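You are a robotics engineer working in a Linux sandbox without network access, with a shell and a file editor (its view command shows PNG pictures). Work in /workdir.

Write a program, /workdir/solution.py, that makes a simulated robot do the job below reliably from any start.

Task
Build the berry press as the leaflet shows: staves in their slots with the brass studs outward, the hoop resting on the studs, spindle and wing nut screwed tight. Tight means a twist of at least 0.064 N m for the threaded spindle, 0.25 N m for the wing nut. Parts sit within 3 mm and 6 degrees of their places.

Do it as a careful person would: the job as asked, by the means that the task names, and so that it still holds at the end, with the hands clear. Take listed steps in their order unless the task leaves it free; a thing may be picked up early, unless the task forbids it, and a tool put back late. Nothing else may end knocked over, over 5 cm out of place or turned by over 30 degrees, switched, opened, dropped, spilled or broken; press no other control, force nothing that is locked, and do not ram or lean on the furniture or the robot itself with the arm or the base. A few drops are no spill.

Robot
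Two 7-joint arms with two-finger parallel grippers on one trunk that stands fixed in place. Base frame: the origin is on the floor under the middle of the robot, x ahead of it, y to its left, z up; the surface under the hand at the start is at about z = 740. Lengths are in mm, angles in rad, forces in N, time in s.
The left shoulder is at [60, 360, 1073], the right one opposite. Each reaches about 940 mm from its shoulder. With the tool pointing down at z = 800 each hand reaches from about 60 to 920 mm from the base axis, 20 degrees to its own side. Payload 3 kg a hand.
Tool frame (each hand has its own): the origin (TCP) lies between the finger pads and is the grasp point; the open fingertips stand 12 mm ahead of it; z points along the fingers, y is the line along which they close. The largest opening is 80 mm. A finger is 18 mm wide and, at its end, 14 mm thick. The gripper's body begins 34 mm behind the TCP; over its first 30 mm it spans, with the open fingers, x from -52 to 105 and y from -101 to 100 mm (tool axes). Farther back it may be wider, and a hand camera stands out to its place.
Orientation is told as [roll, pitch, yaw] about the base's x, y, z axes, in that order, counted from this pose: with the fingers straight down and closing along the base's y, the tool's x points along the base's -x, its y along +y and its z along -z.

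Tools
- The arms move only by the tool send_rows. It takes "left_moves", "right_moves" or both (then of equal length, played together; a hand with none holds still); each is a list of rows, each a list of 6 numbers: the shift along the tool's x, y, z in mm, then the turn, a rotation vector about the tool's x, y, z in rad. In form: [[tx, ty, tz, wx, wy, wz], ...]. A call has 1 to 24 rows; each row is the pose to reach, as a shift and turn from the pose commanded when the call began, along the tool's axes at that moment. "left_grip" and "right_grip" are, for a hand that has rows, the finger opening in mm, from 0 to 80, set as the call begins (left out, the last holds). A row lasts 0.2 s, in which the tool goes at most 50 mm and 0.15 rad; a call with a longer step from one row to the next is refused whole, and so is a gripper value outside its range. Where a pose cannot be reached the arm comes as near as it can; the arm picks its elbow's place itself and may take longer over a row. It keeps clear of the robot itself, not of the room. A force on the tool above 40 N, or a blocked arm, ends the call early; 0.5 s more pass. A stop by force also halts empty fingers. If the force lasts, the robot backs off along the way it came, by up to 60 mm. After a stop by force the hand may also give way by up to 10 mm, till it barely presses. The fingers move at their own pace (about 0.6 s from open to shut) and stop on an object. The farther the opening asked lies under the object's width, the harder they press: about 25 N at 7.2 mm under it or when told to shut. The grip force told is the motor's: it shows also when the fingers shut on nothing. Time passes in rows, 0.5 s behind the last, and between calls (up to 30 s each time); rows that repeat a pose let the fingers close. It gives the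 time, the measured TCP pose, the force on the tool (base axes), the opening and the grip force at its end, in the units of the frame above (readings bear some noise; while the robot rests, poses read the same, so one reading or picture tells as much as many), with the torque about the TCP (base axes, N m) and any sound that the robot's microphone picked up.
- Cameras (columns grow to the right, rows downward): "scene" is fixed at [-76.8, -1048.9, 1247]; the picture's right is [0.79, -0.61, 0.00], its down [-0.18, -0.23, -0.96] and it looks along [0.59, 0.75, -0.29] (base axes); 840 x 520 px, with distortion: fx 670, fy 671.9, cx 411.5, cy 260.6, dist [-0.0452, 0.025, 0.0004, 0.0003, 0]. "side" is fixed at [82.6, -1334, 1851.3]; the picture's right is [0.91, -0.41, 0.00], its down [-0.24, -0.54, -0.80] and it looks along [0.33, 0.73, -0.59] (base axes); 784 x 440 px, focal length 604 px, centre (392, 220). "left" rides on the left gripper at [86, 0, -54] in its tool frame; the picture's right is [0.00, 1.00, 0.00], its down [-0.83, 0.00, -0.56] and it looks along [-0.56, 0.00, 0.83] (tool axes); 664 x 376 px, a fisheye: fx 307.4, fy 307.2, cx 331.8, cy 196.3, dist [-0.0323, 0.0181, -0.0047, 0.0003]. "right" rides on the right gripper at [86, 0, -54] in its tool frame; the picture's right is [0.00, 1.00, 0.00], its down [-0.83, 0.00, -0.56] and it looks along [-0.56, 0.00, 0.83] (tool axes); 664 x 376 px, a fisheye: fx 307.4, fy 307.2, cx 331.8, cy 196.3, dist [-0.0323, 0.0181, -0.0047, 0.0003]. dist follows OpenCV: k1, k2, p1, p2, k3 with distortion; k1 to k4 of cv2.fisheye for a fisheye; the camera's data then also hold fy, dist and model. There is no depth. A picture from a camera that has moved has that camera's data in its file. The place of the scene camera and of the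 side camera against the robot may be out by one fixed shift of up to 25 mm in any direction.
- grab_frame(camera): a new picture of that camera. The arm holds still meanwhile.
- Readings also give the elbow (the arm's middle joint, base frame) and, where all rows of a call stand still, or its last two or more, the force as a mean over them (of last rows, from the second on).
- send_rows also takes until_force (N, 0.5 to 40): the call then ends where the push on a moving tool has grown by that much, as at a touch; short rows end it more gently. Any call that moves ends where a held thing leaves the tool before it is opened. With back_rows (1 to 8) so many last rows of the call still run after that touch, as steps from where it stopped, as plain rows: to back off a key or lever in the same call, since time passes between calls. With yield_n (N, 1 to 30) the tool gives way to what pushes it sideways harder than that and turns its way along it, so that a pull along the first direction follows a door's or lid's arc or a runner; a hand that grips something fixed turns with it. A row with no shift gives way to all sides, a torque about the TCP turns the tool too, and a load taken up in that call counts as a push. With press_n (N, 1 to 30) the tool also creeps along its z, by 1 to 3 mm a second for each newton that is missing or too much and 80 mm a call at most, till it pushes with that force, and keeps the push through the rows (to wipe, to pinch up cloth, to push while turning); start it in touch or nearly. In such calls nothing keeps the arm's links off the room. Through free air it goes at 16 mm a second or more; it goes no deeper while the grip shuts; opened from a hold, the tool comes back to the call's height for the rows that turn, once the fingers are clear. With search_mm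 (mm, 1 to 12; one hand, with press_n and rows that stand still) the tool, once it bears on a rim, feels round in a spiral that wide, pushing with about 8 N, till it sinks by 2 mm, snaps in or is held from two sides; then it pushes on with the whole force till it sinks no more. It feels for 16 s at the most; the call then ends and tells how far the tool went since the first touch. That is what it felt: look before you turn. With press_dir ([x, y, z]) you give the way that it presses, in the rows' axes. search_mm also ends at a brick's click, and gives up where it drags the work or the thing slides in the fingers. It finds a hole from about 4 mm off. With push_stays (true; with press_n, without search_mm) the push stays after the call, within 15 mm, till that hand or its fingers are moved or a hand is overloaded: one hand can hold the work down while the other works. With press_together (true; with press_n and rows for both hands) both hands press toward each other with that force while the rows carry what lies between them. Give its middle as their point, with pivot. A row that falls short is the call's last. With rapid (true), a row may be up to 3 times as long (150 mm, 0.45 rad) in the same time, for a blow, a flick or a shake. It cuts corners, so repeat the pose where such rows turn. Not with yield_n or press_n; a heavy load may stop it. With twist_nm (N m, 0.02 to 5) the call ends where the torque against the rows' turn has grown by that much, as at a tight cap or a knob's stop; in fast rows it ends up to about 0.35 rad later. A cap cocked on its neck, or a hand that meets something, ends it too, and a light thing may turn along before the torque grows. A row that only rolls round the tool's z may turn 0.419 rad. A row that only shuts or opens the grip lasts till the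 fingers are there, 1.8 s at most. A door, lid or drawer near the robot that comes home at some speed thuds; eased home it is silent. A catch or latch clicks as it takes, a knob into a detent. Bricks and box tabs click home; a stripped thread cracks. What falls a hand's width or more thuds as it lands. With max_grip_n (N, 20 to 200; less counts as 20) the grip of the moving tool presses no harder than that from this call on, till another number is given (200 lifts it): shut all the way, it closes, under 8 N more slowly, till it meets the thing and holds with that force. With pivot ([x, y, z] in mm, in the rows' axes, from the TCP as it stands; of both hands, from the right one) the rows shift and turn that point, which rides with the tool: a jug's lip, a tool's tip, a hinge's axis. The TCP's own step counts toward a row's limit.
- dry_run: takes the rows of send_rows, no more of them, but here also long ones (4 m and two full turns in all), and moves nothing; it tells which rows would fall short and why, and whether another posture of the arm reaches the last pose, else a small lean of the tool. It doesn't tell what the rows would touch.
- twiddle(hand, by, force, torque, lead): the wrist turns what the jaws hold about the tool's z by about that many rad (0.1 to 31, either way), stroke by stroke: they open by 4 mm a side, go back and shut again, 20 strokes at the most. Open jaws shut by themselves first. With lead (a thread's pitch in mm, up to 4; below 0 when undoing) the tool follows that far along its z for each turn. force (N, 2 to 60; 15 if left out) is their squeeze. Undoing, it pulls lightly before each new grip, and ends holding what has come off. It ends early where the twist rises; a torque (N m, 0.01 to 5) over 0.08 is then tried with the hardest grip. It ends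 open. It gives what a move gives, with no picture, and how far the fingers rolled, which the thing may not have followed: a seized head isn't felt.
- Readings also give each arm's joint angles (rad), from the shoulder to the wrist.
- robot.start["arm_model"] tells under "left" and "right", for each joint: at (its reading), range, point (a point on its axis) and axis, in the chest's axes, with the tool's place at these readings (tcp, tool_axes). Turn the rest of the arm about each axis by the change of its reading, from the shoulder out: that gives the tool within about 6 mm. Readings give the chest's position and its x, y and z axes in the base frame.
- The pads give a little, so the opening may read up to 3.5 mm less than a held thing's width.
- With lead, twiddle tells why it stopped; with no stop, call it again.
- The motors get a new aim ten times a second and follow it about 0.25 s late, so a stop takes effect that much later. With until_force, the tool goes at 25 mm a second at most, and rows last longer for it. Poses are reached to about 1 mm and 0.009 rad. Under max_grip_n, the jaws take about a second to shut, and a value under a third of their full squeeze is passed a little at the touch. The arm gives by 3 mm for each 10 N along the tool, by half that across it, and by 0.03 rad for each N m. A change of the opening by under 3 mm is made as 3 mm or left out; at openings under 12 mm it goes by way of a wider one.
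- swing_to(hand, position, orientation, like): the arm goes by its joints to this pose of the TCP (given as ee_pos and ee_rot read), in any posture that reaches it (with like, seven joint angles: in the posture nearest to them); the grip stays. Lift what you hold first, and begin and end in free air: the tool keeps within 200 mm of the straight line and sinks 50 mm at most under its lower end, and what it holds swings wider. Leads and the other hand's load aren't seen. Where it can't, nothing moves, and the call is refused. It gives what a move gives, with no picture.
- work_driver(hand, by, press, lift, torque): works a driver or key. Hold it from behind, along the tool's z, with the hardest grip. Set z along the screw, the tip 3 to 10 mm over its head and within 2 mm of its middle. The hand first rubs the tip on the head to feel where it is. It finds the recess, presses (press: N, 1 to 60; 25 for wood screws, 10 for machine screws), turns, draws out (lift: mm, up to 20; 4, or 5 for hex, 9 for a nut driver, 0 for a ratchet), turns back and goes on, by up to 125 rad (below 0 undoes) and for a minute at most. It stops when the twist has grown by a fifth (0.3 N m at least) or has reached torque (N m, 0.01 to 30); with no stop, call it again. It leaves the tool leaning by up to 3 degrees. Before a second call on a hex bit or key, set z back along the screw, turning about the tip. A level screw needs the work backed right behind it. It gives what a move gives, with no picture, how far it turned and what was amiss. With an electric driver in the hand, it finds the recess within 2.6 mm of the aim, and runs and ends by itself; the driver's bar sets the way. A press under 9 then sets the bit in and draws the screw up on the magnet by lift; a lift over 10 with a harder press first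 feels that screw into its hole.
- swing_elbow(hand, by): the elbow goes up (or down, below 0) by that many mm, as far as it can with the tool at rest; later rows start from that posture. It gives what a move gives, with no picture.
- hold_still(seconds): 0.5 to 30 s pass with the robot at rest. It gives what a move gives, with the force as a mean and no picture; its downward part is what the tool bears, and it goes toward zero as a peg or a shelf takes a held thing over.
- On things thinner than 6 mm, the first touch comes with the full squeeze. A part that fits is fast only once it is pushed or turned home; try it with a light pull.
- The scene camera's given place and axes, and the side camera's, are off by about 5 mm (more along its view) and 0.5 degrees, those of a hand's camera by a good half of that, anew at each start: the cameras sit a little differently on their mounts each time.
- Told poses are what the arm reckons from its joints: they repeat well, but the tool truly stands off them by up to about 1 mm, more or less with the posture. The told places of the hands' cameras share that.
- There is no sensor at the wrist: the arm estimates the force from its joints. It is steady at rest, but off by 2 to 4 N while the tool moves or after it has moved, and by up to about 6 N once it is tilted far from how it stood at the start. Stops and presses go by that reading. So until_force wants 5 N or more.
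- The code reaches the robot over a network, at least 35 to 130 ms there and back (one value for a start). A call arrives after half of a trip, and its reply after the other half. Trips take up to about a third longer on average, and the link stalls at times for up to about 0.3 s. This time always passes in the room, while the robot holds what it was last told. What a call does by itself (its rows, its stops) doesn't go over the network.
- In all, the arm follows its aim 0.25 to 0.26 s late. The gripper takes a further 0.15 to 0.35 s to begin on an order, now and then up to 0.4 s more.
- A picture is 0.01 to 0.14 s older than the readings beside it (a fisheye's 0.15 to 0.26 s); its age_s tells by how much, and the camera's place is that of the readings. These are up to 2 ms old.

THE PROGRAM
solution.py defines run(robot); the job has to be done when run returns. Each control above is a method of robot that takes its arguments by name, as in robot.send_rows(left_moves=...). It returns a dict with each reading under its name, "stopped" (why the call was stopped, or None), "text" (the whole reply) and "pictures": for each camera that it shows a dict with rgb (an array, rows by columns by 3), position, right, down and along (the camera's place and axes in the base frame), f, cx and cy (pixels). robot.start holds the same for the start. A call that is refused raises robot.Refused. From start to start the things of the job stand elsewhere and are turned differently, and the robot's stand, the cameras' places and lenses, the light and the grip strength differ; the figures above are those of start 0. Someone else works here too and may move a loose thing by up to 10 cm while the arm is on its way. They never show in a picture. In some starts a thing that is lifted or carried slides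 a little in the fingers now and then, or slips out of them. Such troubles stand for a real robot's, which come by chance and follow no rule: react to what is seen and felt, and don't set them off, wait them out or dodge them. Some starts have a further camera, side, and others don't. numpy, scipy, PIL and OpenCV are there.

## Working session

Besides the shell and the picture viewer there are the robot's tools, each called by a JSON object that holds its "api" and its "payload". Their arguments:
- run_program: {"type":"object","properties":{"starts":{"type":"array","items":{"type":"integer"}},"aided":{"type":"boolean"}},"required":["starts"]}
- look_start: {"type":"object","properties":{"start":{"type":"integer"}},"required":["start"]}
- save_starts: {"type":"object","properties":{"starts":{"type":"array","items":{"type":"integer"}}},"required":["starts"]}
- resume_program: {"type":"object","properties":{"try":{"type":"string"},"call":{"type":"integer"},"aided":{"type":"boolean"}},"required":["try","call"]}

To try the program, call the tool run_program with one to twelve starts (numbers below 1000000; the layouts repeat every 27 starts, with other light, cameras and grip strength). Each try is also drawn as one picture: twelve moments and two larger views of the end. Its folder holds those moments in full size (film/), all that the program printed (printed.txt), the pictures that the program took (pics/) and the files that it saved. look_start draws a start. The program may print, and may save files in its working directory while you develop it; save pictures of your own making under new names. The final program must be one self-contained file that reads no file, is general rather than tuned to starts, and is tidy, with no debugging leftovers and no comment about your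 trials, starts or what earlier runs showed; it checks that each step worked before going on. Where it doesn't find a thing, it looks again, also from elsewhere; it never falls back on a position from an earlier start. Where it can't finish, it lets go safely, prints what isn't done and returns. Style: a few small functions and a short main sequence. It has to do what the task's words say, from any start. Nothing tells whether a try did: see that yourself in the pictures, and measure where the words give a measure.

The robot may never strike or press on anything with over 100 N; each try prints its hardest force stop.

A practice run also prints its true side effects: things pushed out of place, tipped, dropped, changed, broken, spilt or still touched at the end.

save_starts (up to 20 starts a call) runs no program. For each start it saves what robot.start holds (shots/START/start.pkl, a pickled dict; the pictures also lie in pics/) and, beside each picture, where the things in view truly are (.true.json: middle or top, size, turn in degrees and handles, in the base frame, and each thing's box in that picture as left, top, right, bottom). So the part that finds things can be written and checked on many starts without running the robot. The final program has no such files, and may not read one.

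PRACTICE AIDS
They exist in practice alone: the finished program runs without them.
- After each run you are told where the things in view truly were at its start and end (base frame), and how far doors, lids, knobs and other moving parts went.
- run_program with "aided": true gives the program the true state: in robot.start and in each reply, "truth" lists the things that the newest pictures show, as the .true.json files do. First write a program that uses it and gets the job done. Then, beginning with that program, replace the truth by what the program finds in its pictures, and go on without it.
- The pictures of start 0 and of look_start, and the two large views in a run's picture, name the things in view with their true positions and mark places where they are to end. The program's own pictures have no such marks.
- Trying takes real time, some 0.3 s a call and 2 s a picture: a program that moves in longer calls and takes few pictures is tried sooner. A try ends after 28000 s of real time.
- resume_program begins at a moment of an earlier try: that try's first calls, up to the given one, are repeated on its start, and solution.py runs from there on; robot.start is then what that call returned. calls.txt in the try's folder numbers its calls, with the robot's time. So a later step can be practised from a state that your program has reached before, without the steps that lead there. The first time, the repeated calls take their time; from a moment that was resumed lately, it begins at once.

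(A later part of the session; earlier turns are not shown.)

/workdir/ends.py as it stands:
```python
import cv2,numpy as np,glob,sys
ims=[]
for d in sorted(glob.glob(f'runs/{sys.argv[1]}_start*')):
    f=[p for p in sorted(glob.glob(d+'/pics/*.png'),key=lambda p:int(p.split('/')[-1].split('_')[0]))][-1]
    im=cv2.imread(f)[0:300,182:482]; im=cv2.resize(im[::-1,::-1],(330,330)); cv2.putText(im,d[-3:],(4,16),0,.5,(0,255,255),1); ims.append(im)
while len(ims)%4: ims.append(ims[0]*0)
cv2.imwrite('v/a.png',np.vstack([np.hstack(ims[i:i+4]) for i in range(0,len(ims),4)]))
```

```bash
cd /workdir && cat src/f_plan.py src/a_geometry.py
```

```text
# ---------------------------------------------------------------- choosing grips

Plan = collections.namedtuple("Plan", "cost hand thing grip goal")
PLAY = 14
HOVER = shift(z=-50)


def floor_gap(scene, tool, opening):
    points = moved(inv(scene.bench) @ tool, gripper(opening).points)
    return min(BENCH.distance(points).min(), TABLE_AND_LEAFLET.distance(points).min())


def room(scene, hand, tool, opening, thing):
    """How far gripper and wrist stay from everything but that thing."""
    near = [(shape, place) for shape, place in scene.besides(thing) if norm((place - tool)[:3, 3]) < 380]
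    wrist, _, _, housing = hand.posture(tool)
    arm_gaps = [min(shape.distance(moved(inv(place), np.array([wrist, housing]))) - (68, 52))
                for shape, place in near + [(TABLE_AND_LEAFLET, scene.bench)]]
    return min(gap(gripper(opening), tool, near), *arm_gaps)


def crowding(scene, hand, tool, opening, thing):
    """What it costs to have the hand there: zero if it is well clear, infinite if it would bump into something."""
    floor = floor_gap(scene, tool, opening)
    free = room(scene, hand, tool, opening, thing) if floor > -4 else 0
    return np.inf if free < 0.8 else 4 * max(0, 1 - free / 14) ** 2 + 0.5 * max(0, 1 - floor) ** 2


def grasping(scene, hand, thing, grip):
    """What it costs to close in on a thing; infinite if the hand or the closing fingers would meet something else."""
    tool = thing.place @ grip.tool
    cost = crowding(scene, hand, tool, grip.width + PLAY, thing)
    if cost == np.inf:
        return cost
    return max(cost, crowding(scene, hand, tool, grip.width, thing)) + crowding(scene, hand, tool @ HOVER, grip.width + PLAY, thing)


def dragging(scene, hand, grip, goal):
    """What it costs to slide the pan to a goal; it runs straight only if it trails behind the hand."""
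    start, pan = scene.pan.place @ grip.tool, scene.pan.place
    aside = norm(unit((start - pan)[:2, 3]) - unit((goal - pan)[:2, 3]))
    return 5 * aside + max(crowding(scene, hand, tool, grip.width + PLAY, scene.pan) for tool in hand.path(start, goal @ grip.tool, 25))


def best_plan(scene, things, goals):
    """The cheapest way to take one of the things to one of the goals, or None."""
    options = []
    for hand, thing in itertools.product(scene.hands, known(things) if goals else ()):
        for_press = scene.in_press(thing.kind, goals[0])
        for number, grip in enumerate(thing.kind.grips):
            if for_press and grip.cost >= MAKESHIFT:
                continue
            tool = thing.place @ grip.tool
            missed = sum(not differ(tool, miss, 8, 0.2) for miss in thing.misses)
            cost = grip.cost + hand.strain(tool) + norm((hand.aim - tool)[:3, :3]) / 8 + 5 * missed
            if cost < np.inf:
                options += [(cost + hand.strain(goal @ grip.tool), hand, thing, number, goal) for goal in goals]
    taking = functools.cache(lambda hand, thing, number: grasping(scene, hand, thing, thing.kind.grips[number]))
    best = Plan(np.inf, *[None] * 4)
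    for cost, hand, thing, number, goal in sorted(options, key=lambda option: option[0]):
        grip = thing.kind.grips[number]
        if cost >= best.cost:
            break
        if cost + taking(hand, thing, number) < best.cost:
            corners = scene.route(hand, thing.place @ grip.tool, goal @ grip.tool, Load(thing, inv(grip.tool), grip.width, None))[:2]
            cost += taking(hand, thing, number) + sum(hand.strain(corner) for corner in corners) / 4
            if cost < best.cost:
                cost += dragging(scene, hand, grip, goal) if thing is scene.pan else crowding(scene, hand, goal @ grip.tool, grip.width + PLAY, thing)
                best = min(best, Plan(cost, hand, thing, grip, goal), key=lambda plan: plan.cost)
    return best if best.hand else None


def price(scene, thing, goals):
    plan = best_plan(scene, [thing], goals)
    return plan.cost if plan else np.inf


def stands_free(scene, thing, place):
    """Whether a thing would stand there safely: wholly on one surface, clear of everything else, and unable to topple off the table."""
    points = moved(inv(scene.bench) @ place, thing.kind.shape.points)
    if thing.kind is STAVE and min((inv(scene.bench) @ place @ shift(x))[0, 3] for x in (-125, 125)) < TABLE_EDGE:
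        return False
    floor = points[:, 2].min()
    under = BENCH.distance(points * (1, 1, 0) + (0, 0, 5))
    even = under.max() < -3 if floor > 5 else under.min() > 8
    return (even and floor < 15 and points[:, 2].max() < 130 and BENCH.distance(points + (0, 0, 9)).min() > 8
            and gap(thing.kind.shape, place, scene.besides(thing)) > 20)


def free_stands(scene, thing, attitude):
    """For one spot after another, the handiest first: the poses in which a thing could rest there, turned any way."""
    spots = [scene.bench @ shift(x, y) for x in range(-140, 121, 40) for y in range(-480, 481, 40)]
    reach = lambda spot: min(norm((spot[:3, 3] - hand.shoulder)[:2]) for hand in scene.hands)
    wood_on_wood = lambda spot: thing.kind is STAVE and scene.floors(moved(inv(scene.bench), spot[:3, 3])) == 0
    for spot in sorted(spots, key=lambda spot: norm((spot - thing.place)[:2, 3]) + 2 * max(0, reach(spot) - 640) + 100 * wood_on_wood(spot)):
        yield [stand for twist in spun(12) if stands_free(scene, thing, stand := scene.flat(thing.kind, spot @ twist @ attitude))]


def stopovers(scene, thing, goals):
    """Poses at some free spot that a hand can take a thing to, and from which one can take it on to a goal, or else stand it up."""
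    kind, as_it_lies = thing.kind, pose(-middle_of(thing.kind, thing.place)) @ thing.place
    if not any(hand.strain(thing.place @ grip.tool) < np.inf and grasping(scene, hand, thing, grip) < np.inf
               for hand in scene.hands for grip in kind.grips):
        return []
    for attitude, direct in ((STILL, True), (as_it_lies, True), (as_it_lies, False)):
        for stands in free_stands(scene, thing, attitude):
            if best_plan(scene, [thing], stands):
                onward = goals if direct else [scene.flat(kind, pose(middle_of(kind, stands[0])) @ twist) for twist in spun(12)]
                costs = [price(scene, Thing(kind, stand), onward) + price(scene, thing, [stand]) for stand in stands]
                if min(costs) < np.inf:
                    return [stand for stand, cost in zip(stands, costs) if cost < min(costs) + 3]
    return []


def slides(scene, thing):
    """Shifts along which a thing meets nothing new; first those after which a hand can grip it. A tipped thing may ride up its edge."""
    kind, start, found = thing.kind, thing.place, []
    clearance = lambda place: min(BENCH.distance(moved(inv(scene.bench) @ place, kind.shape.points) + (0, 0, 3)).min(),
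                                  gap(kind.shape, place, scene.besides(thing)))
    least, slope = min(clearance(start), 2) - 1, (scene.flat(kind, start) @ inv(start))[2, :2]
    for level in np.c_[np.cos(around(12)), np.sin(around(12))]:
        for distance in range(10, 131, 10):
            way = distance * np.r_[level, max(0, -slope @ level)]
            x, y, _ = moved(inv(scene.bench), middle_of(kind, start) + way)
            if clearance(pose(way) @ start) < least or not TABLE_EDGE + 50 < x < 230 or abs(y) > 520:
                break
            if distance in (30, 60, 90, 130):
                thing.place = scene.flat(kind, pose(way) @ start)
                hemmed_in = 200 - norm((thing.place - scene.pan.place)[:2, 3]) / 5
                found.append((min(price(scene, thing, [thing.place]), hemmed_in) + distance / 20, way))
    thing.place = start
    return [way for _, way in sorted(found, key=lambda pair: pair[0])]


def touches(scene, thing):
    """Pairs of a hand and a pose in which its shut fingertips can press on a thing, the best first."""
    middle, options = middle_of(thing.kind, thing.place), []
    for hand, angle, lean in itertools.product(scene.hands, around(12), (0, 0.4, -0.4, 0.65, 0.8)):
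        x, y, _ = middle - hand.shoulder
        tips = shift(z=4 + 9 * abs(lean)) @ turn(z=np.arctan2(y, x) + angle) @ turn(y=lean) @ DOWN @ shift(z=-11)
        options += [(hand.strain(pose(point) @ tips) + 2 * abs(lean) + norm((point - middle)[:2]) / 8, hand, pose(point) @ tips)
                    for point in moved(thing.place, thing.kind.shape.core[::2])]
    return [(hand, tool) for cost, hand, tool in sorted(options, key=lambda option: option[0])
            if cost < np.inf and all(crowding(scene, hand, at, 0, thing) < 3 for at in (tool, shift(z=40) @ tool))]


def work_place(scene):
    """Where the pan is best within reach of both hands and can be drawn to without touching anything; None if that gains little."""
    start, others = scene.pan.place, scene.besides(scene.pan)

    def stretch(spot):
        left, right = [norm((spot[:3, 3] - hand.shoulder)[:2]) for hand in scene.hands]
        return max(left + 50, right) + abs(moved(inv(scene.bench), spot[:3, 3])[1]) / 4

    spots = [scene.bench @ shift(x, y) for x in range(TABLE_EDGE + 85, 100, 12) for y in range(-36, 37, 12)]
    for spot in sorted([spot for spot in spots if stretch(spot) < stretch(start) - 30], key=stretch):
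        way = (spot - start)[:3, 3] * (1, 1, 0)
        if all(gap(PAN.shape, pose(way * share) @ start, others) > margin for share, margin in ((1, 18), (0.8, 12), (0.6, 10), (0.4, 6), (0.2, 3))):
            return pose(way) @ start


"""Builds the berry press. Lengths are in mm, angles in rad; a pose is a 4 x 4 matrix."""
import collections
import functools
import itertools

import cv2
import numpy as np
from numpy.linalg import inv, norm
from scipy.spatial.transform import Rotation

PI = np.pi
AFAR = np.array([0, 1000, 0])
STILL = np.eye(4)
DOWN = np.diag([-1.0, 1, -1, 1])


# ---------------------------------------------------------------- poses and solids

def pose(position=(0, 0, 0), turn=(0, 0, 0)):
    matrix = np.eye(4)
    matrix[:3, :3] = cv2.Rodrigues(np.array(turn, float))[0]
    matrix[:3, 3] = position
    return matrix


def shift(x=0, y=0, z=0):
    return pose((x, y, z))


def turn(x=0, y=0, z=0):
    return pose(turn=(x, y, z))


def about(point, rotation):
    return pose(point, rotation) @ pose(-point)


def moved(frame, points):
    return points @ frame[:3, :3].T + frame[:3, 3]


def unit(vector):
    return vector / (norm(vector) + 1e-9)


def as_row(step):
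    return np.r_[step[:3, 3], Rotation.from_matrix(step[:3, :3]).as_rotvec()]


def differ(first, second, distance, angle):
    step = as_row(inv(first) @ second)
    return norm(step[:3]) > distance or norm(step[3:]) > angle


def wrapped(angle):
    return (angle + PI) % (2 * PI) - PI


def around(count):
    return np.arange(count) * 2 * PI / count


def line(start, end, step):
    """Edge elements along a line; each is a point and a second one just beside it."""
    start, span = np.array(start, float), np.subtract(end, start)
    count = max(1, int(norm(span) / step))
    shares = (np.arange(count)[:, None] + [1, 1.01]) / (count + 1)
    return start + shares[..., None] * span


def circle(radius, z, step):
    angles = around(max(12, int(2 * PI * radius / step)))[:, None] + [0, 0.01]
    return np.stack([radius * np.cos(angles), radius * np.sin(angles), np.full_like(angles, z)], -1)


def rectangle(left, right, half, z, step):
    return chain([(left, -half, z), (right, -half, z), (right, half, z), (left, half, z), (left, -half, z)], step)


def chain(corners, step):
    return np.vstack([line(a, b, step) for a, b in zip(corners, corners[1:])])


class Box:
    def __init__(self, *spans, at=STILL):
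        self.spans, self.at, self.back = np.sort(np.array(spans, float)), at, inv(at)
        self.points = self.edges(AFAR, 5)[:, 0]

    def own_axes(self, points):
        return points

    def distance(self, points):
        """Signed distance of points from the surface."""
        local = self.own_axes(moved(self.back, points))
        beyond = np.maximum(self.spans[:, 0] - local, local - self.spans[:, 1])
        return norm(np.maximum(beyond, 0), axis=-1) + np.minimum(beyond.max(-1), 0)

    def crossing(self, start, rays, spans):
        near, far = np.sort([(bound - start) / (rays + 1e-9) for bound in spans.T], 0)
        return near.max(-1), far.min(-1)

    def entry(self, eye, rays):
        """How far from the eye each ray gets in under the surface; infinite where it passes by."""
        near, far = self.crossing(moved(self.back, eye), rays @ self.at[:3, :3], self.spans + (0.25, -0.25))
        return np.where((near < far) & (near > 0), near, np.inf)

    def edges(self, eye, step):
        pairs = itertools.combinations(itertools.product(*self.spans), 2)
        return moved(self.at, np.vstack([line(a, b, step) for a, b in pairs if np.not_equal(a, b).sum() == 1]))


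class Tube(Box):
    """Given by its span of radii and its span of heights; a rod's radii start below zero."""

    def own_axes(self, points):
        return np.stack([np.hypot(points[..., 0], points[..., 1]), points[..., 2]], -1)

    def crossing(self, start, rays, spans):
        near, far = super().crossing(start[2:], rays[..., 2:], spans[1:])
        pace = norm(rays[..., :2], axis=-1) + 1e-9
        nearest = -rays[..., :2] @ start[:2] / pace
        hole, wall = [np.sqrt(np.maximum(max(r, 0) ** 2 - start[:2] @ start[:2] + nearest ** 2, 0)) for r in spans[0]]
        near = np.maximum(near, (nearest - wall) / pace)
        return np.where(abs(near * pace - nearest) < hole, (nearest + hole) / pace, near), np.minimum(far, (nearest + wall) / pace)

    def edges(self, eye, step):
        radii, heights = self.spans
        x, y, _ = moved(self.back, eye)
        grazing = np.arccos(min(1, radii[1] / np.hypot(x, y)))
        side = line((radii[1], 0, heights[0]), (radii[1], 0, heights[1]), max(step, np.ptp(heights) / 20))
        sides = [moved(turn(z=np.arctan2(y, x) + angle), side) for angle in (grazing, -grazing)]
        return moved(self.at, np.vstack([circle(r, z, step) for r in radii if r > 0 for z in heights] + sides))


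class Shape:
    """A thing made of solids. Blunt solids show no edges, marks are further edges, texture serves the rough search only."""

    def __init__(self, *sharp, blunt=(), marks=(), texture=(), step=3, colour=None):
        self.sharp, self.solids, self.marks, self.texture = sharp, [*sharp, *blunt], list(marks), list(texture)
        self.step, self.colour = step, colour
        self.points = np.vstack([solid.points for solid in self.solids] or [mark[:, 0] for mark in marks])
        self.middle = (self.points.min(0) + self.points.max(0)) / 2

    def core(self):
        """Some points well inside the thing."""
        points = np.random.default_rng(0).uniform(self.points.min(0), self.points.max(0), (9000, 3))
        return points[self.distance(points) < -1][:50]

    def distance(self, points):
        return np.min([solid.distance(points) for solid in self.solids], 0)

    def outline(self, eye, rough=False):
        """The edge elements that the thing itself does not hide from the eye."""
        edges = np.vstack([solid.edges(eye, self.step) for solid in self.sharp] + self.marks + self.texture * rough)
        edges = edges[::len(edges) // 200 + 1] if rough else edges
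        ranges = norm(edges[:, 0] - eye, axis=1)
        rays = (edges[:, 0] - eye) / ranges[:, None]
        return edges[np.min([solid.entry(eye, rays) for solid in self.solids] + [ranges], 0) >= ranges]


def gap(shape, place, obstacles):
    """The least distance between a shape and any of the (shape, pose) pairs."""
    return min([min(other.distance(moved(inv(at) @ place, shape.points)).min(),
                    shape.distance(moved(inv(place) @ at, other.points)).min()) for other, at in obstacles] + [100])
```

```bash
cd /workdir && ls runs | tail -30; ls runs/049_start291 | head -20; sed -n 215,320p runs/049_start291/calls.txt | cut -c1-220
```

```text
046_start271
046_start272
046_start273
047_start262
047_start268
047_start271
047_start272
047_start274
047_start275
047_start276
047_start277
047_start278
047_start279
047_start280
047_start281
048_start262
049_start282
049_start283
049_start284
049_start285
049_start286
049_start287
049_start288
049_start289
049_start290
049_start291
049_start292
049_start293
050_start285
051_start291
calls.txt
film
film.png
pics
printed.txt
solution.py
215 443.0 s send_rows
216 444.4 s send_rows
217 449.9 s send_rows
218 451.9 s send_rows
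219 453.0 s hold_still
220 453.1 s grab_frame
221 454.4 s send_rows
222 456.8 s send_rows
223 458.0 s send_rows
224 459.8 s send_rows
225 465.3 s send_rows
226 467.3 s send_rows
227 468.4 s hold_still
228 468.6 s grab_frame
229 470.2 s send_rows
230 474.1 s send_rows
231 475.2 s hold_still
232 475.3 s grab_frame
233 477.0 s send_rows
234 478.4 s send_rows
235 479.9 s send_rows
236 481.6 s send_rows
237 482.9 s send_rows
238 485.3 s send_rows
239 486.4 s hold_still
240 486.5 s grab_frame
241 487.6 s send_rows
242 489.2 s send_rows
243 490.4 s send_rows
244 491.8 s send_rows
245 493.3 s send_rows
246 539.6 s twiddle
247 540.4 s send_rows
248 541.9 s send_rows
249 543.0 s hold_still
250 543.1 s grab_frame
251 544.1 s send_rows
252 546.0 s send_rows
253 547.2 s send_rows
254 548.6 s send_rows
255 550.1 s send_rows
256 613.6 s twiddle
257 654.0 s twiddle
258 655.2 s send_rows
259 656.6 s send_rows
260 657.8 s hold_still
261 657.9 s grab_frame
262 660.6 s send_rows
263 661.7 s hold_still
264 661.9 s grab_frame
265 662.9 s send_rows
266 664.8 s send_rows
267 666.0 s send_rows
268 667.4 s send_rows
269 668.9 s send_rows
270 670.3 s send_rows
271 671.7 s send_rows
272 673.2 s send_rows
273 676.2 s twiddle
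274 677.5 s send_rows
275 678.9 s send_rows
276 680.0 s hold_still
277 680.1 s grab_frame
278 682.8 s send_rows
279 683.9 s hold_still
280 684.0 s grab_frame
281 689.0 s send_rows
```

```bash
cd /workdir && python3 ends.py 049
```

```text
(no output)
```

View /workdir/v/a.png

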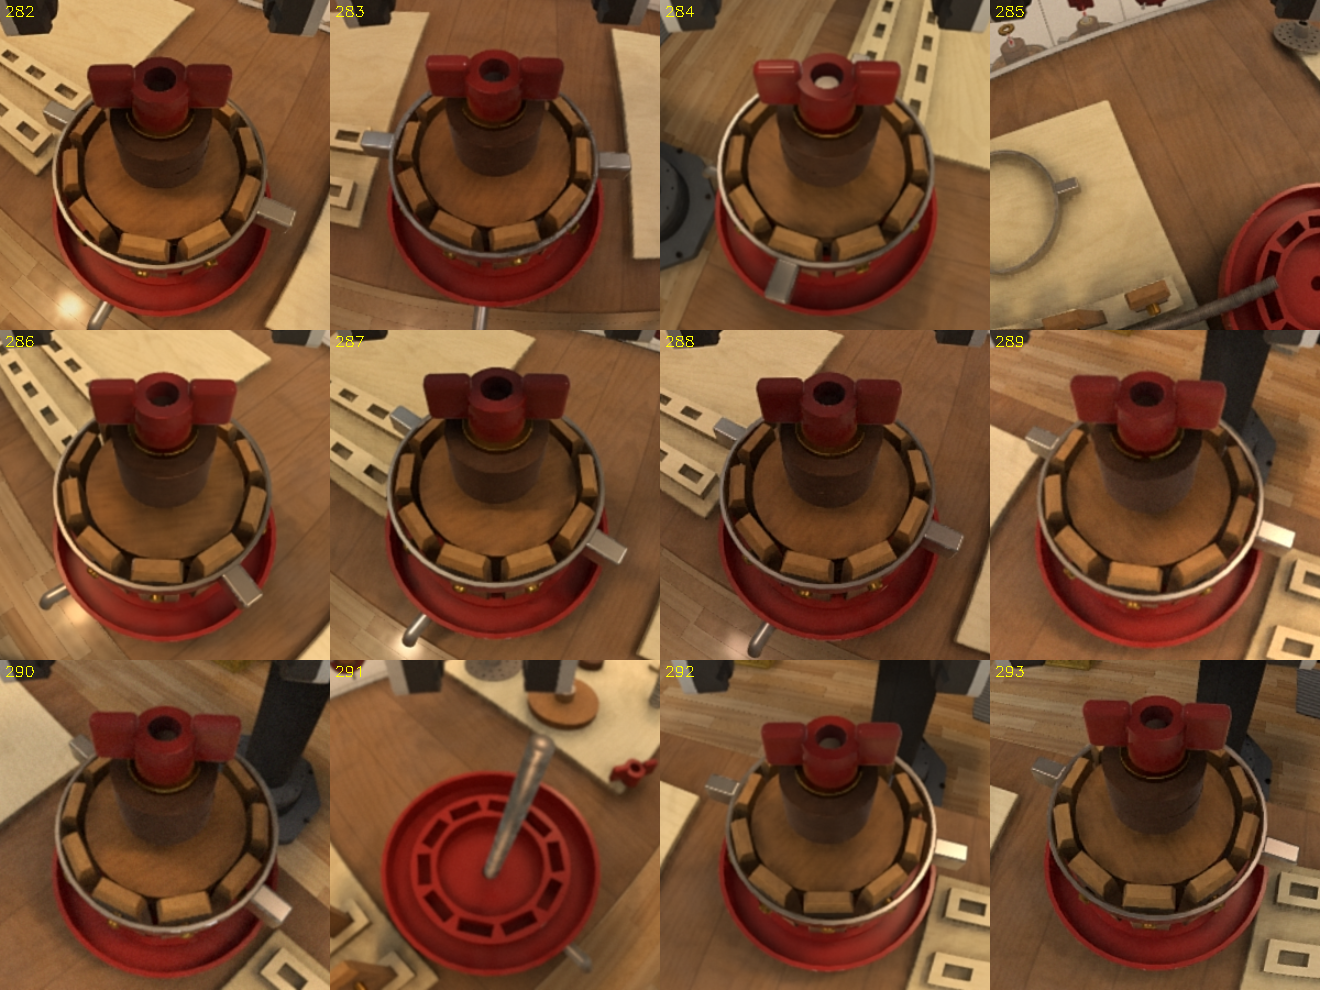

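```bash
cd /workdir && cat > r1.py <<'EOF'

def run(robot):
    s = robot.start
    print({k: v for k, v in s.items() if k not in ('pictures', 'arm_model', 'truth')})
    side = 'right' if abs(s['right_ee_pos'][1]) < abs(s['left_ee_pos'][1]) else 'left'
    robot.grab_frame(camera=side); robot.grab_frame(camera='scene')
EOF
cp r1.py solution.py; ls runs/050_start285 runs/051_start291; cat runs/051_start291/printed.txt | head -30
```

```text
runs/050_start285:
calls.txt
film
film.png
pics
printed.txt
solution.py

runs/051_start291:
calls.txt
film
film.png
pics
printed.txt
solution.py
t: 195.4
left_ee_pos: [399.3, 549.7, 1072.6]
left_ee_rot: [0.002, 0.004, 0.0]
left_force: [-0.6, -2.0, 0.4]
left_torque: [0.22, -0.13, 0.1]
left_width: 80.1
left_finger_force: 0.1
left_joint angles: [-0.728, -0.499, 0.202, 2.555, 0.106, 1.08, -0.599]
left_elbow: [11.1, 294.0, 1389.1]
right_ee_pos: [637.9, -81.6, 930.6]
right_ee_rot: [0.002, -0.244, 1.15]
right_force: [0.4, -2.3, 0.6]
right_torque: [0.15, -0.06, 0.06]
right_width: 11.5
right_finger_force: 39.3
right_joint angles: [0.126, 0.391, 0.314, 2.004, 0.086, 0.586, -0.81]
right_elbow: [247.9, -311.2, 1334.9]
right joints allow a turn about the tool's z of: [3.142, -3.491]
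chest position: [0.1, 0.3, 1072.9]
chest axes: [[1.0, 0.0, -0.0001], [0.0, 1.0, 0.0], [0.0001, 0.0, 1.0]]
[637.8, -81.7, 930.6] [0.002, -0.244, 1.15] [0.3, -2.3, 0.7] [0.14, -0.05, 0.06] 11.5
t: 197.8
left_ee_pos: [399.2, 549.7, 1072.7]
left_ee_rot: [0.002, 0.004, 0.0]
left_force: [-0.8, -2.1, 0.5]
left_mean force: [-0.8, -2.09, 0.41]
left_torque: [0.21, -0.14, 0.11]
left_width: 80.1
left_finger_force: 0.1
left_joint angles: [-0.728, -0.499, 0.202, 2.555, 0.106, 1.08, -0.599]
```

{"api": "resume_program", "payload": {"try": "049_start291", "call": 246}}

```text
start 291: the program ran to its end; ended at 540 s after 2 calls; force stops 2, the hardest at 40 N; side effects: bp spindle is still touched; picture: runs/052_start291/film.png
truly, at the start (base frame, mm): berry press pan middle [820.0, -99.0, 767.0], turned -91.0 degrees; oak stave middle [618.0, 256.0, 800.0], turned -88.0 degrees; oak stave middle [620.0, 204.0, 800.0], turned -88.0 degrees; oak stave middle [621.0, 152.0, 800.0], turned -88.0 degrees; oak stave middle [623.0, 100.0, 800.0], turned -88.0 degrees; oak stave middle [624.0, 48.0, 800.0], turned -88.0 degrees; oak stave middle [678.0, 258.0, 800.0], turned -88.0 degrees; oak stave middle [680.0, 206.0, 800.0], turned -88.0 degrees; oak stave middle [681.0, 154.0, 800.0], turned -88.0 degrees; oak stave middle [683.0, 102.0, 800.0], turned -88.0 degrees; oak stave middle [684.0, 50.0, 800.0], turned -88.0 degrees; steel hoop middle [807.0, 157.0, 758.0], turned -88.0 degrees; strainer disc middle [854.0, -287.0, 761.0], turned -88.0 degrees; return spring middle [651.0, -398.0, 778.0], turned 62.0 degrees; pressure plate middle [734.0, -292.0, 765.0], turned -88.0 degrees; dark spacer middle [857.0, -390.0, 758.0], turned -88.0 degrees
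truly, at the end (base frame, mm): berry press pan middle [622.0, -80.0, 767.0], turned -91.0 degrees; oak stave middle [618.0, 256.0, 800.0], turned -88.0 degrees; oak stave middle [620.0, 204.0, 800.0], turned -88.0 degrees; oak stave middle [621.0, 152.0, 800.0], turned -88.0 degrees; oak stave middle [623.0, 100.0, 800.0], turned -88.0 degrees; oak stave middle [624.0, 48.0, 800.0], turned -88.0 degrees; oak stave middle [678.0, 257.0, 800.0], turned -88.0 degrees; oak stave middle [680.0, 205.0, 800.0], turned -88.0 degrees; oak stave middle [681.0, 153.0, 800.0], turned -88.0 degrees; oak stave middle [683.0, 101.0, 800.0], turned -88.0 degrees; oak stave middle [683.0, 50.0, 800.0], turned -88.0 degrees; steel hoop middle [807.0, 157.0, 758.0], turned -88.0 degrees; strainer disc middle [854.0, -287.0, 761.0], turned -88.0 degrees; return spring middle [651.0, -398.0, 778.0], turned 62.0 degrees; pressure plate middle [734.0, -292.0, 765.0], turned -88.0 degrees; dark spacer middle [857.0, -390.0, 758.0], turned -88.0 degrees
{'stopped': 'the force on the tool passed its limit at 40 N (the readings are from after the stop); the commanded pose is now the measured one', 'text': 't: 539.6\nleft_ee_pos: [638.1, -79.7, 924.8]\nleft_ee_rot: [-0.003, -0.002, -1.082]\nleft_force: [-0.8, -1.2, 0.7]\nleft_torque: [0.23, -0.08, 0.03]\nleft_width: 11.2\nleft_finger_force: 24.8\nleft_joint angles: [0.532, 0.71, 0.155, 1.412, -0.113, 1.028, -0.372]\nleft_elbow: [284.1, 213.0, 1259.1]\nright_ee_pos: [399.9, -548.8, 1073.8]\nright_ee_rot: [-0.002, 0.004, 0.003]\nright_force: [-1.2, -1.8, -0.8]\nright_torque: [0.11, -0.27, -0.08]\nright_width: 79.4\nright_finger_force: 0.1\nright_joint angles: [-0.223, -0.508, -0.26, 2.553, -0.147, 1.087, -0.387]\nright_elbow: [-27.1, -362.2, 1387.9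]\nchest position: [0.0, 0.3, 1072.9]\nchest axes: [[1.0, 0.0, 0.0], [0.0, 1.0, 0.0], [0.0, 0.0, 1.0]]\nstops so far: 2, the hardest at 40 N\nstopped: the force on the tool passed its limit at 40 N (the readings are from after the stop); the commanded pose is now the measured one\nfingers rolled: 12.043\nstrokes: 5', 't': 539.6, 'left_ee_pos': [638.1, -79.7, 924.8], 'left_ee_rot': [-0.003, -0.002, -1.082], 'left_force': [-0.8, -1.2, 0.7], 'left_torque': [0.23, -0.08, 0.03], 'left_width': 11.2, 'left_finger_force': 24.8, 'left_joint angles': [0.532, 0.71, 0.155, 1.412, -0.113, 1.028, -0.372], 'left_elbow': [284.1, 213.0, 1259.1], 'right_ee_pos': [399.9, -548.8, 1073.8], 'right_ee_rot': [-0.002, 0.004, 0.003], 'right_force': [-1.2, -1.8, -0.8], 'right_torque': [0.11, -0.27, -0.08], 'right_width': 79.4, 'right_finger_force': 0.1, 'right_joint angles': [-0.223, -0.508, -0.26, 2.553, -0.147, 1.087, -0.387], 'right_elbow': [-27.1, -362.2, 1387.9], 'chest position': [0.0, 0.3, 1072.9], 'chest axes': [[1.0, 0.0, 0.0], [0.0, 1.0, 0.0], [0.0, 0.0, 1.0]], 'stops so far': '2, the hardest at 40 N', 'fingers rolled': 12.043, 'strokes': 5}
```

```bash
cd /workdir && cp final_049.py solution.py; ls runs/049_start291/pics | tr '\n' ' '; cat pic.py; grep -l "plan spindle" runs/*/log.txt | wc -l; grep -c "plan spindle" runs/*/log.txt | grep -v ':1$' | grep -v ':0$'
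```

```text
000_left.json 000_left.png 000_right.json 000_right.png 000_scene.json 000_scene.png 000_side.json 000_side.png 005_left.json 005_left.png 007_right.json 007_right.png 011_left.json 011_left.png 016_right.json 016_right.png 023_right.json 023_right.png 028_right.json 028_right.png 033_right.json 033_right.png 040_left.json 040_left.png 045_left.json 045_left.png 050_left.json 050_left.png 055_left.json 055_left.png 062_right.json 062_right.png 073_right.json 073_right.png 079_left.json 079_left.png 083_left.json 083_left.png 088_left.json 088_left.png 094_right.json 094_right.png 099_right.json 099_right.png 103_right.json 103_right.png 108_right.json 108_right.png 116_right.json 116_right.png 120_right.json 120_right.png 128_right.json 128_right.png 131_right.json 131_right.png 136_right.json 136_right.png 140_right.json 140_right.png 144_right.json 144_right.png 149_right.json 149_right.png 154_right.json 154_right.png 160_left.json 160_left.png 164_left.json 164_left.png 169_left.json 169_left.png 173_left.json 173_left.png 179_right.json 179_right.png 192_left.json 192_left.png 196_left.json 196_left.png 201_right.json 201_right.png 207_left.json 207_left.png 214_left.json 214_left.png 224_left.json 224_left.png 228_left.json 228_left.png 237_left.json 237_left.png 244_left.json 244_left.png 255_left.json 255_left.png 264_left.json 264_left.png 268_left.json 268_left.png 276_left.json 276_left.png 288_left.json 288_left.png 301_left.json 301_left.png 304_left.json 304_left.png 317_left.json 317_left.png 320_left.json 320_left.png import sys,glob,json,cv2,numpy as np
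run=sys.argv[1]; ims=[]
for n in sys.argv[2:]:
    f=glob.glob(f'runs/{run}/pics/{int(n):03d}_*.png')[0]; j=json.load(open(f[:-3]+'json'))
    im=cv2.imread(f)[::-1,::-1].copy(); cv2.putText(im,f"{n} {np.round(j['position'],1)}",(4,16),0,.5,(0,255,255),1); ims.append(im)
while len(ims)%2: ims.append(ims[0]*0)
cv2.imwrite('v/a.png',np.vstack([np.hstack(ims[i:i+2]) for i in range(0,len(ims),2)]))
98
runs/034_start117/log.txt:2
runs/034_start134/log.txt:18
runs/035_start146/log.txt:11
runs/040_start221/log.txt:5
runs/040_start224/log.txt:3
runs/040_start228/log.txt:3
runs/040_start229/log.txt:2
runs/040_start231/log.txt:3
runs/040_start240/log.txt:24
runs/043_start244/log.txt:2
runs/043_start245/log.txt:2
runs/044_start258/log.txt:2
runs/044_start259/log.txt:2
```

```bash
cd /workdir && python3 - <<'EOF'
import cv2,glob,numpy as np
ims=[]
for n in (108,116,136,244,268,276,288,304):
    f=glob.glob(f'runs/049_start291/pics/{n:03d}_*.png')[0]
    im=cv2.imread(f)[::-1,::-1][:, 170:500].copy(); im=cv2.resize(im,None,fx=1.3,fy=1.3,interpolation=cv2.INTER_CUBIC); cv2.putText(im,str(n),(4,16),0,.5,(0,255,255),1); ims.append(im)
cv2.imwrite('v/a.png',np.vstack([np.hstack(ims[:4]),np.hstack(ims[4:])]))
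EOF
for r in 040_start221 040_start224 040_start228 040_start229 040_start231 043_start244 043_start245 044_start258 044_start259 035_start146; do echo "## $r"; sed -n '/=== spindle/,/=== strainer/p' runs/$r/log.txt | grep -E "plan spindle|twid|INSPECT|lowered|CONFIRM|LOST" | cut -c1-200 | tail -14; done
```

```text
## 040_start221
[98 185s] plan spindle right cost 0.4 at [ 884. -471.  752.] lean 0.20>0.00 wound -0.6>-0.0
[114 200s]   CONFIRM v23 spindle False 0.24 0.42 [ 893. -454.  734.] axis [ 0.51  0.12 -0.85] from [ 868. -471.  835.]
[114 200s] plan spindle NONE
[130 234s]   CONFIRM v27 spindle True 0.51 0.81 [ 852. -466.  834.] axis [-0.02 -0.06  1.  ] from [ 840. -463.  832.]
[130 234s] plan spindle right cost 1.1 at [ 854. -461.  750.] lean 0.27>0.25 wound -0.8>-0.2
[140 247s]   lowered True height 47.8
[141 248s]   LOST
[153 259s]   CONFIRM v31 spindle True 0.52 0.81 [ 851. -467.  834.] axis [-0.02 -0.08  1.  ] from [ 852. -466.  833.]
[157 264s] plan spindle right cost 1.2 at [ 851. -460.  749.] lean 0.26>0.25 wound -0.7>-0.2
[175 289s]   lowered True height 0.1
[179 293s]   INSPECT v38 True 0.98/0.72
[185 364s]   ! twid r  [627.2, -74.0, 919.2] [0.9, -1.0, -0.4] 19.6 {'fingers rolled': 18.5, 'strokes': 7} 
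[186 401s]   ! twid r the twist at the wrist rose to the torque asked for [627.4, -74.6, 917.4] [-0.5, -1.2, 0.2] 19.4 {'fingers rolled': 6.074, 'strokes': 4} 
[190 405s]   INSPECT v39 True 0.98/0.86
## 040_start224
[71 159s] plan spindle right cost 1.4 at [ 845. -513.  749.] lean 0.25>0.25 wound -0.3>-0.0
[81 174s]   lowered True height 29.1
[82 175s]   LOST
[94 186s]   CONFIRM v18 spindle True 0.51 0.75 [ 844. -513.  834.] axis [ 0.01 -0.    1.  ] from [ 846. -513.  833.]
[98 190s] plan spindle right cost 1.1 at [ 843. -513.  750.] lean 0.24>0.25 wound -0.8>-0.0
[108 202s]   lowered True height 41.6
[109 203s]   LOST
[121 214s]   CONFIRM v23 spindle True 0.52 0.74 [ 844. -513.  834.] axis [ 0.01 -0.    1.  ] from [ 844. -513.  834.]
[125 218s] plan spindle right cost 1.1 at [ 844. -513.  750.] lean 0.24>0.25 wound -0.8>-0.0
[146 247s]   lowered True height 0.9
[150 252s]   INSPECT v30 True 0.97/0.71
[157 324s]   ! twid r  [646.1, -110.5, 918.8] [-0.3, 0.1, -1.9] 19.6 {'fingers rolled': 19.024, 'strokes': 7} 
[158 360s]   ! twid r the twist at the wrist rose to the torque asked for [645.9, -110.5, 917.3] [2.8, 1.2, -1.2] 19.4 {'fingers rolled': 5.707, 'strokes': 4} 
[162 364s]   INSPECT v31 True 0.98/0.82
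## 040_start228
[82 167s] plan spindle right cost 1.2 at [ 843. -312.  749.] lean 0.25>0.25 wound -0.1>-0.1
[92 181s]   lowered True height 46.6
[93 183s]   LOST
[105 194s]   CONFIRM v21 spindle True 0.50 0.76 [ 844. -310.  834.] axis [ 0.01 -0.    1.  ] from [ 847. -308.  833.]
[109 199s] plan spindle right cost 1.1 at [ 844. -309.  750.] lean 0.24>0.25 wound -0.5>-0.1
[119 212s]   lowered True height 36.7
[120 213s]   LOST
[132 224s]   CONFIRM v26 spindle True 0.51 0.72 [ 845. -309.  835.] axis [-0. -0.  1.] from [ 845. -309.  834.]
[136 228s] plan spindle right cost 1.1 at [ 845. -309.  751.] lean 0.25>0.25 wound -0.5>-0.1
[158 260s]   lowered True height -0.2
[162 264s]   INSPECT v33 True 0.98/0.74
[169 334s]   ! twid r  [626.4, 51.6, 918.9] [-0.1, 0.6, -1.0] 19.5 {'fingers rolled': 18.5, 'strokes': 7} 
[170 377s]   ! twid r the twist at the wrist rose to the torque asked for [626.4, 51.6, 917.4] [-0.2, 1.5, -1.5] 19.5 {'fingers rolled': 6.37, 'strokes': 5} 
[174 380s]   INSPECT v34 True 0.97/0.87
## 040_start229
[70 159s] plan spindle right cost 1.2 at [ 844. -312.  748.] lean 0.25>0.25 wound -0.1>0.2
[80 174s]   lowered True height 45.2
[81 175s]   LOST
[93 187s]   CONFIRM v18 spindle True 0.51 0.74 [ 845. -309.  833.] axis [ 0.01 -0.    1.  ] from [ 846. -308.  832.]
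[97 191s] plan spindle right cost 1.1 at [ 844. -309.  749.] lean 0.25>0.25 wound -0.6>0.2
[118 222s]   lowered True height 1.3
[122 226s]   INSPECT v25 True 0.97/0.80
[129 297s]   ! twid r  [626.6, 50.8, 916.9] [0.5, -1.0, 0.6] 19.6 {'fingers rolled': 18.5, 'strokes': 7} 
[130 340s]   ! twid r the twist at the wrist rose to the torque asked for [626.7, 50.8, 915.0] [0.5, -1.8, 0.7] 19.5 {'fingers rolled': 6.353, 'strokes': 5} 
[134 344s]   INSPECT v26 True 0.97/0.84
## 040_start231
[95 175s] plan spindle right cost 1.3 at [ 846. -411.  750.] lean 0.25>0.25 wound 0.0>-0.2
[105 189s]   lowered True height 44.6
[106 190s]   LOST
[118 201s]   CONFIRM v24 spindle True 0.47 0.70 [ 845. -411.  834.] axis [0.01 0.   1.  ] from [ 846. -410.  834.]
[122 205s] plan spindle right cost 1.1 at [ 845. -411.  751.] lean 0.24>0.25 wound -0.5>-0.2
[144 235s]   lowered True height 1.2
[151 243s]   INSPECT v32 False 0.97/0.79
[165 267s]   CONFIRM v33 spindle True 0.47 0.79 [627. -18. 854.] axis [-0.  0.  1.] from [627. -17. 855.]
[165 267s] plan spindle right cost 0.1 at [627. -18. 770.] lean 0.00>0.00 wound -0.5>0.0
[187 297s]   lowered True height 0.7
[194 304s]   INSPECT v40 True 0.98/0.71
[203 378s]   ! twid r  [621.1, -20.9, 919.7] [-1.4, 0.0, -0.7] 19.6 {'fingers rolled': 18.5, 'strokes': 7} 
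[204 423s]   ! twid r the twist at the wrist rose to the torque asked for [621.2, -21.7, 917.6] [-0.3, 0.6, 0.4] 19.6 {'fingers rolled': 6.353, 'strokes': 5} 
[208 426s]   INSPECT v41 True 0.96/0.83
## 043_start244
[70 159s] plan spindle right cost 1.0 at [ 830. -312.  749.] lean 0.00>0.00 wound 0.5>0.2
[80 174s]   lowered True height 63.7
[81 175s]   LOST
[93 188s]   CONFIRM v18 spindle True 0.49 0.74 [ 829. -312.  834.] axis [0. 0. 1.] from [ 829. -311.  834.]
[97 193s] plan spindle right cost 0.9 at [ 829. -312.  750.] lean 0.00>0.00 wound -0.6>0.2
[116 221s]   lowered True height 1.3
[120 225s]   INSPECT v25 True 0.97/0.85
[126 293s]   ! twid r  [614.7, 52.8, 919.2] [1.4, -3.8, -0.6] 19.5 {'fingers rolled': 18.5, 'strokes': 7} 
[127 337s]   ! twid r the twist at the wrist rose to the torque asked for [614.9, 52.1, 917.6] [1.7, -1.9, -0.5] 19.5 {'fingers rolled': 6.545, 'strokes': 5} 
[131 341s]   INSPECT v26 True 0.97/0.86
## 043_start245
[81 167s] plan spindle right cost 1.3 at [ 860. -360.  749.] lean 0.25>0.25 wound -0.4>-0.0
[91 181s]   lowered True height 31.5
[92 182s]   LOST
[104 193s]   CONFIRM v21 spindle True 0.50 0.70 [ 860. -359.  835.] axis [0. 0. 1.] from [ 863. -358.  833.]
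[108 198s] plan spindle right cost 1.1 at [ 861. -359.  751.] lean 0.25>0.25 wound -0.8>-0.0
[126 224s]   lowered True height 1.1
[130 229s]   INSPECT v28 True 0.97/0.78
[135 296s]   ! twid r  [632.0, 31.3, 920.4] [-1.9, 1.6, -1.6] 19.6 {'fingers rolled': 18.675, 'strokes': 7} 
[136 331s]   ! twid r the twist at the wrist rose to the torque asked for [632.0, 31.0, 919.0] [-1.4, -0.4, 1.2] 19.6 {'fingers rolled': 5.445, 'strokes': 4} 
[140 334s]   INSPECT v29 True 0.98/0.75
## 044_start258
[95 187s] plan spindle right cost 1.3 at [ 842. -410.  750.] lean 0.25>0.25 wound 0.0>-0.2
[99 193s] plan spindle right cost 1.1 at [ 851. -404.  749.] lean 0.25>0.25 wound -0.4>-0.2
[120 223s]   lowered True height 0.3
[124 228s]   INSPECT v27 True 0.96/0.75
[132 298s]   ! twid r  [624.9, -16.2, 918.0] [0.1, -0.2, 0.9] 19.6 {'fingers rolled': 18.5, 'strokes': 7} 
[133 341s]   ! twid r the twist at the wrist rose to the torque asked for [624.9, -16.5, 915.8] [0.7, -0.1, 1.4] 19.6 {'fingers rolled': 6.353, 'strokes': 5} 
[137 345s]   INSPECT v28 True 0.96/0.80
## 044_start259
[83 182s] plan spindle right cost 1.2 at [ 844. -362.  749.] lean 0.25>0.25 wound -0.0>0.1
[91 193s]   lowered True height 94.4
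[92 194s]   LOST
[104 206s]   CONFIRM v21 spindle True 0.40 0.44 [ 854. -355.  832.] axis [-0.21  0.01  0.98] from [ 846. -359.  833.]
[108 226s] plan spindle right cost 1.1 at [ 836. -356.  747.] lean 0.24>0.25 wound -0.4>0.1
[129 255s]   lowered True height 0.8
[133 260s]   INSPECT v28 True 0.96/0.75
[139 328s]   ! twid r  [627.5, 29.9, 918.6] [1.0, -1.6, 0.2] 19.5 {'fingers rolled': 18.326, 'strokes': 7} 
[140 372s]   ! twid r the twist at the wrist rose to the torque asked for [627.2, 29.5, 917.8] [0.8, -2.4, -1.6] 19.6 {'fingers rolled': 6.37, 'strokes': 5} 
[144 375s]   INSPECT v29 True 0.97/0.74
## 035_start146
[75 151s] plan spindle right cost 1.3 at [ 844. -418.  750.] lean 0.25>0.25 wound 0.2>0.2
[84 164s]   lowered True height 94.9
[85 165s]   LOST
[122 262s] plan spindle NONE
[122 262s] plan spindle NONE
[134 298s] plan spindle NONE
[134 298s] plan spindle NONE
[138 317s] plan spindle NONE
[138 317s] plan spindle NONE
[141 324s] plan spindle NONE
[141 324s] plan spindle NONE
[144 330s] plan spindle NONE
[144 330s] plan spindle NONE
```

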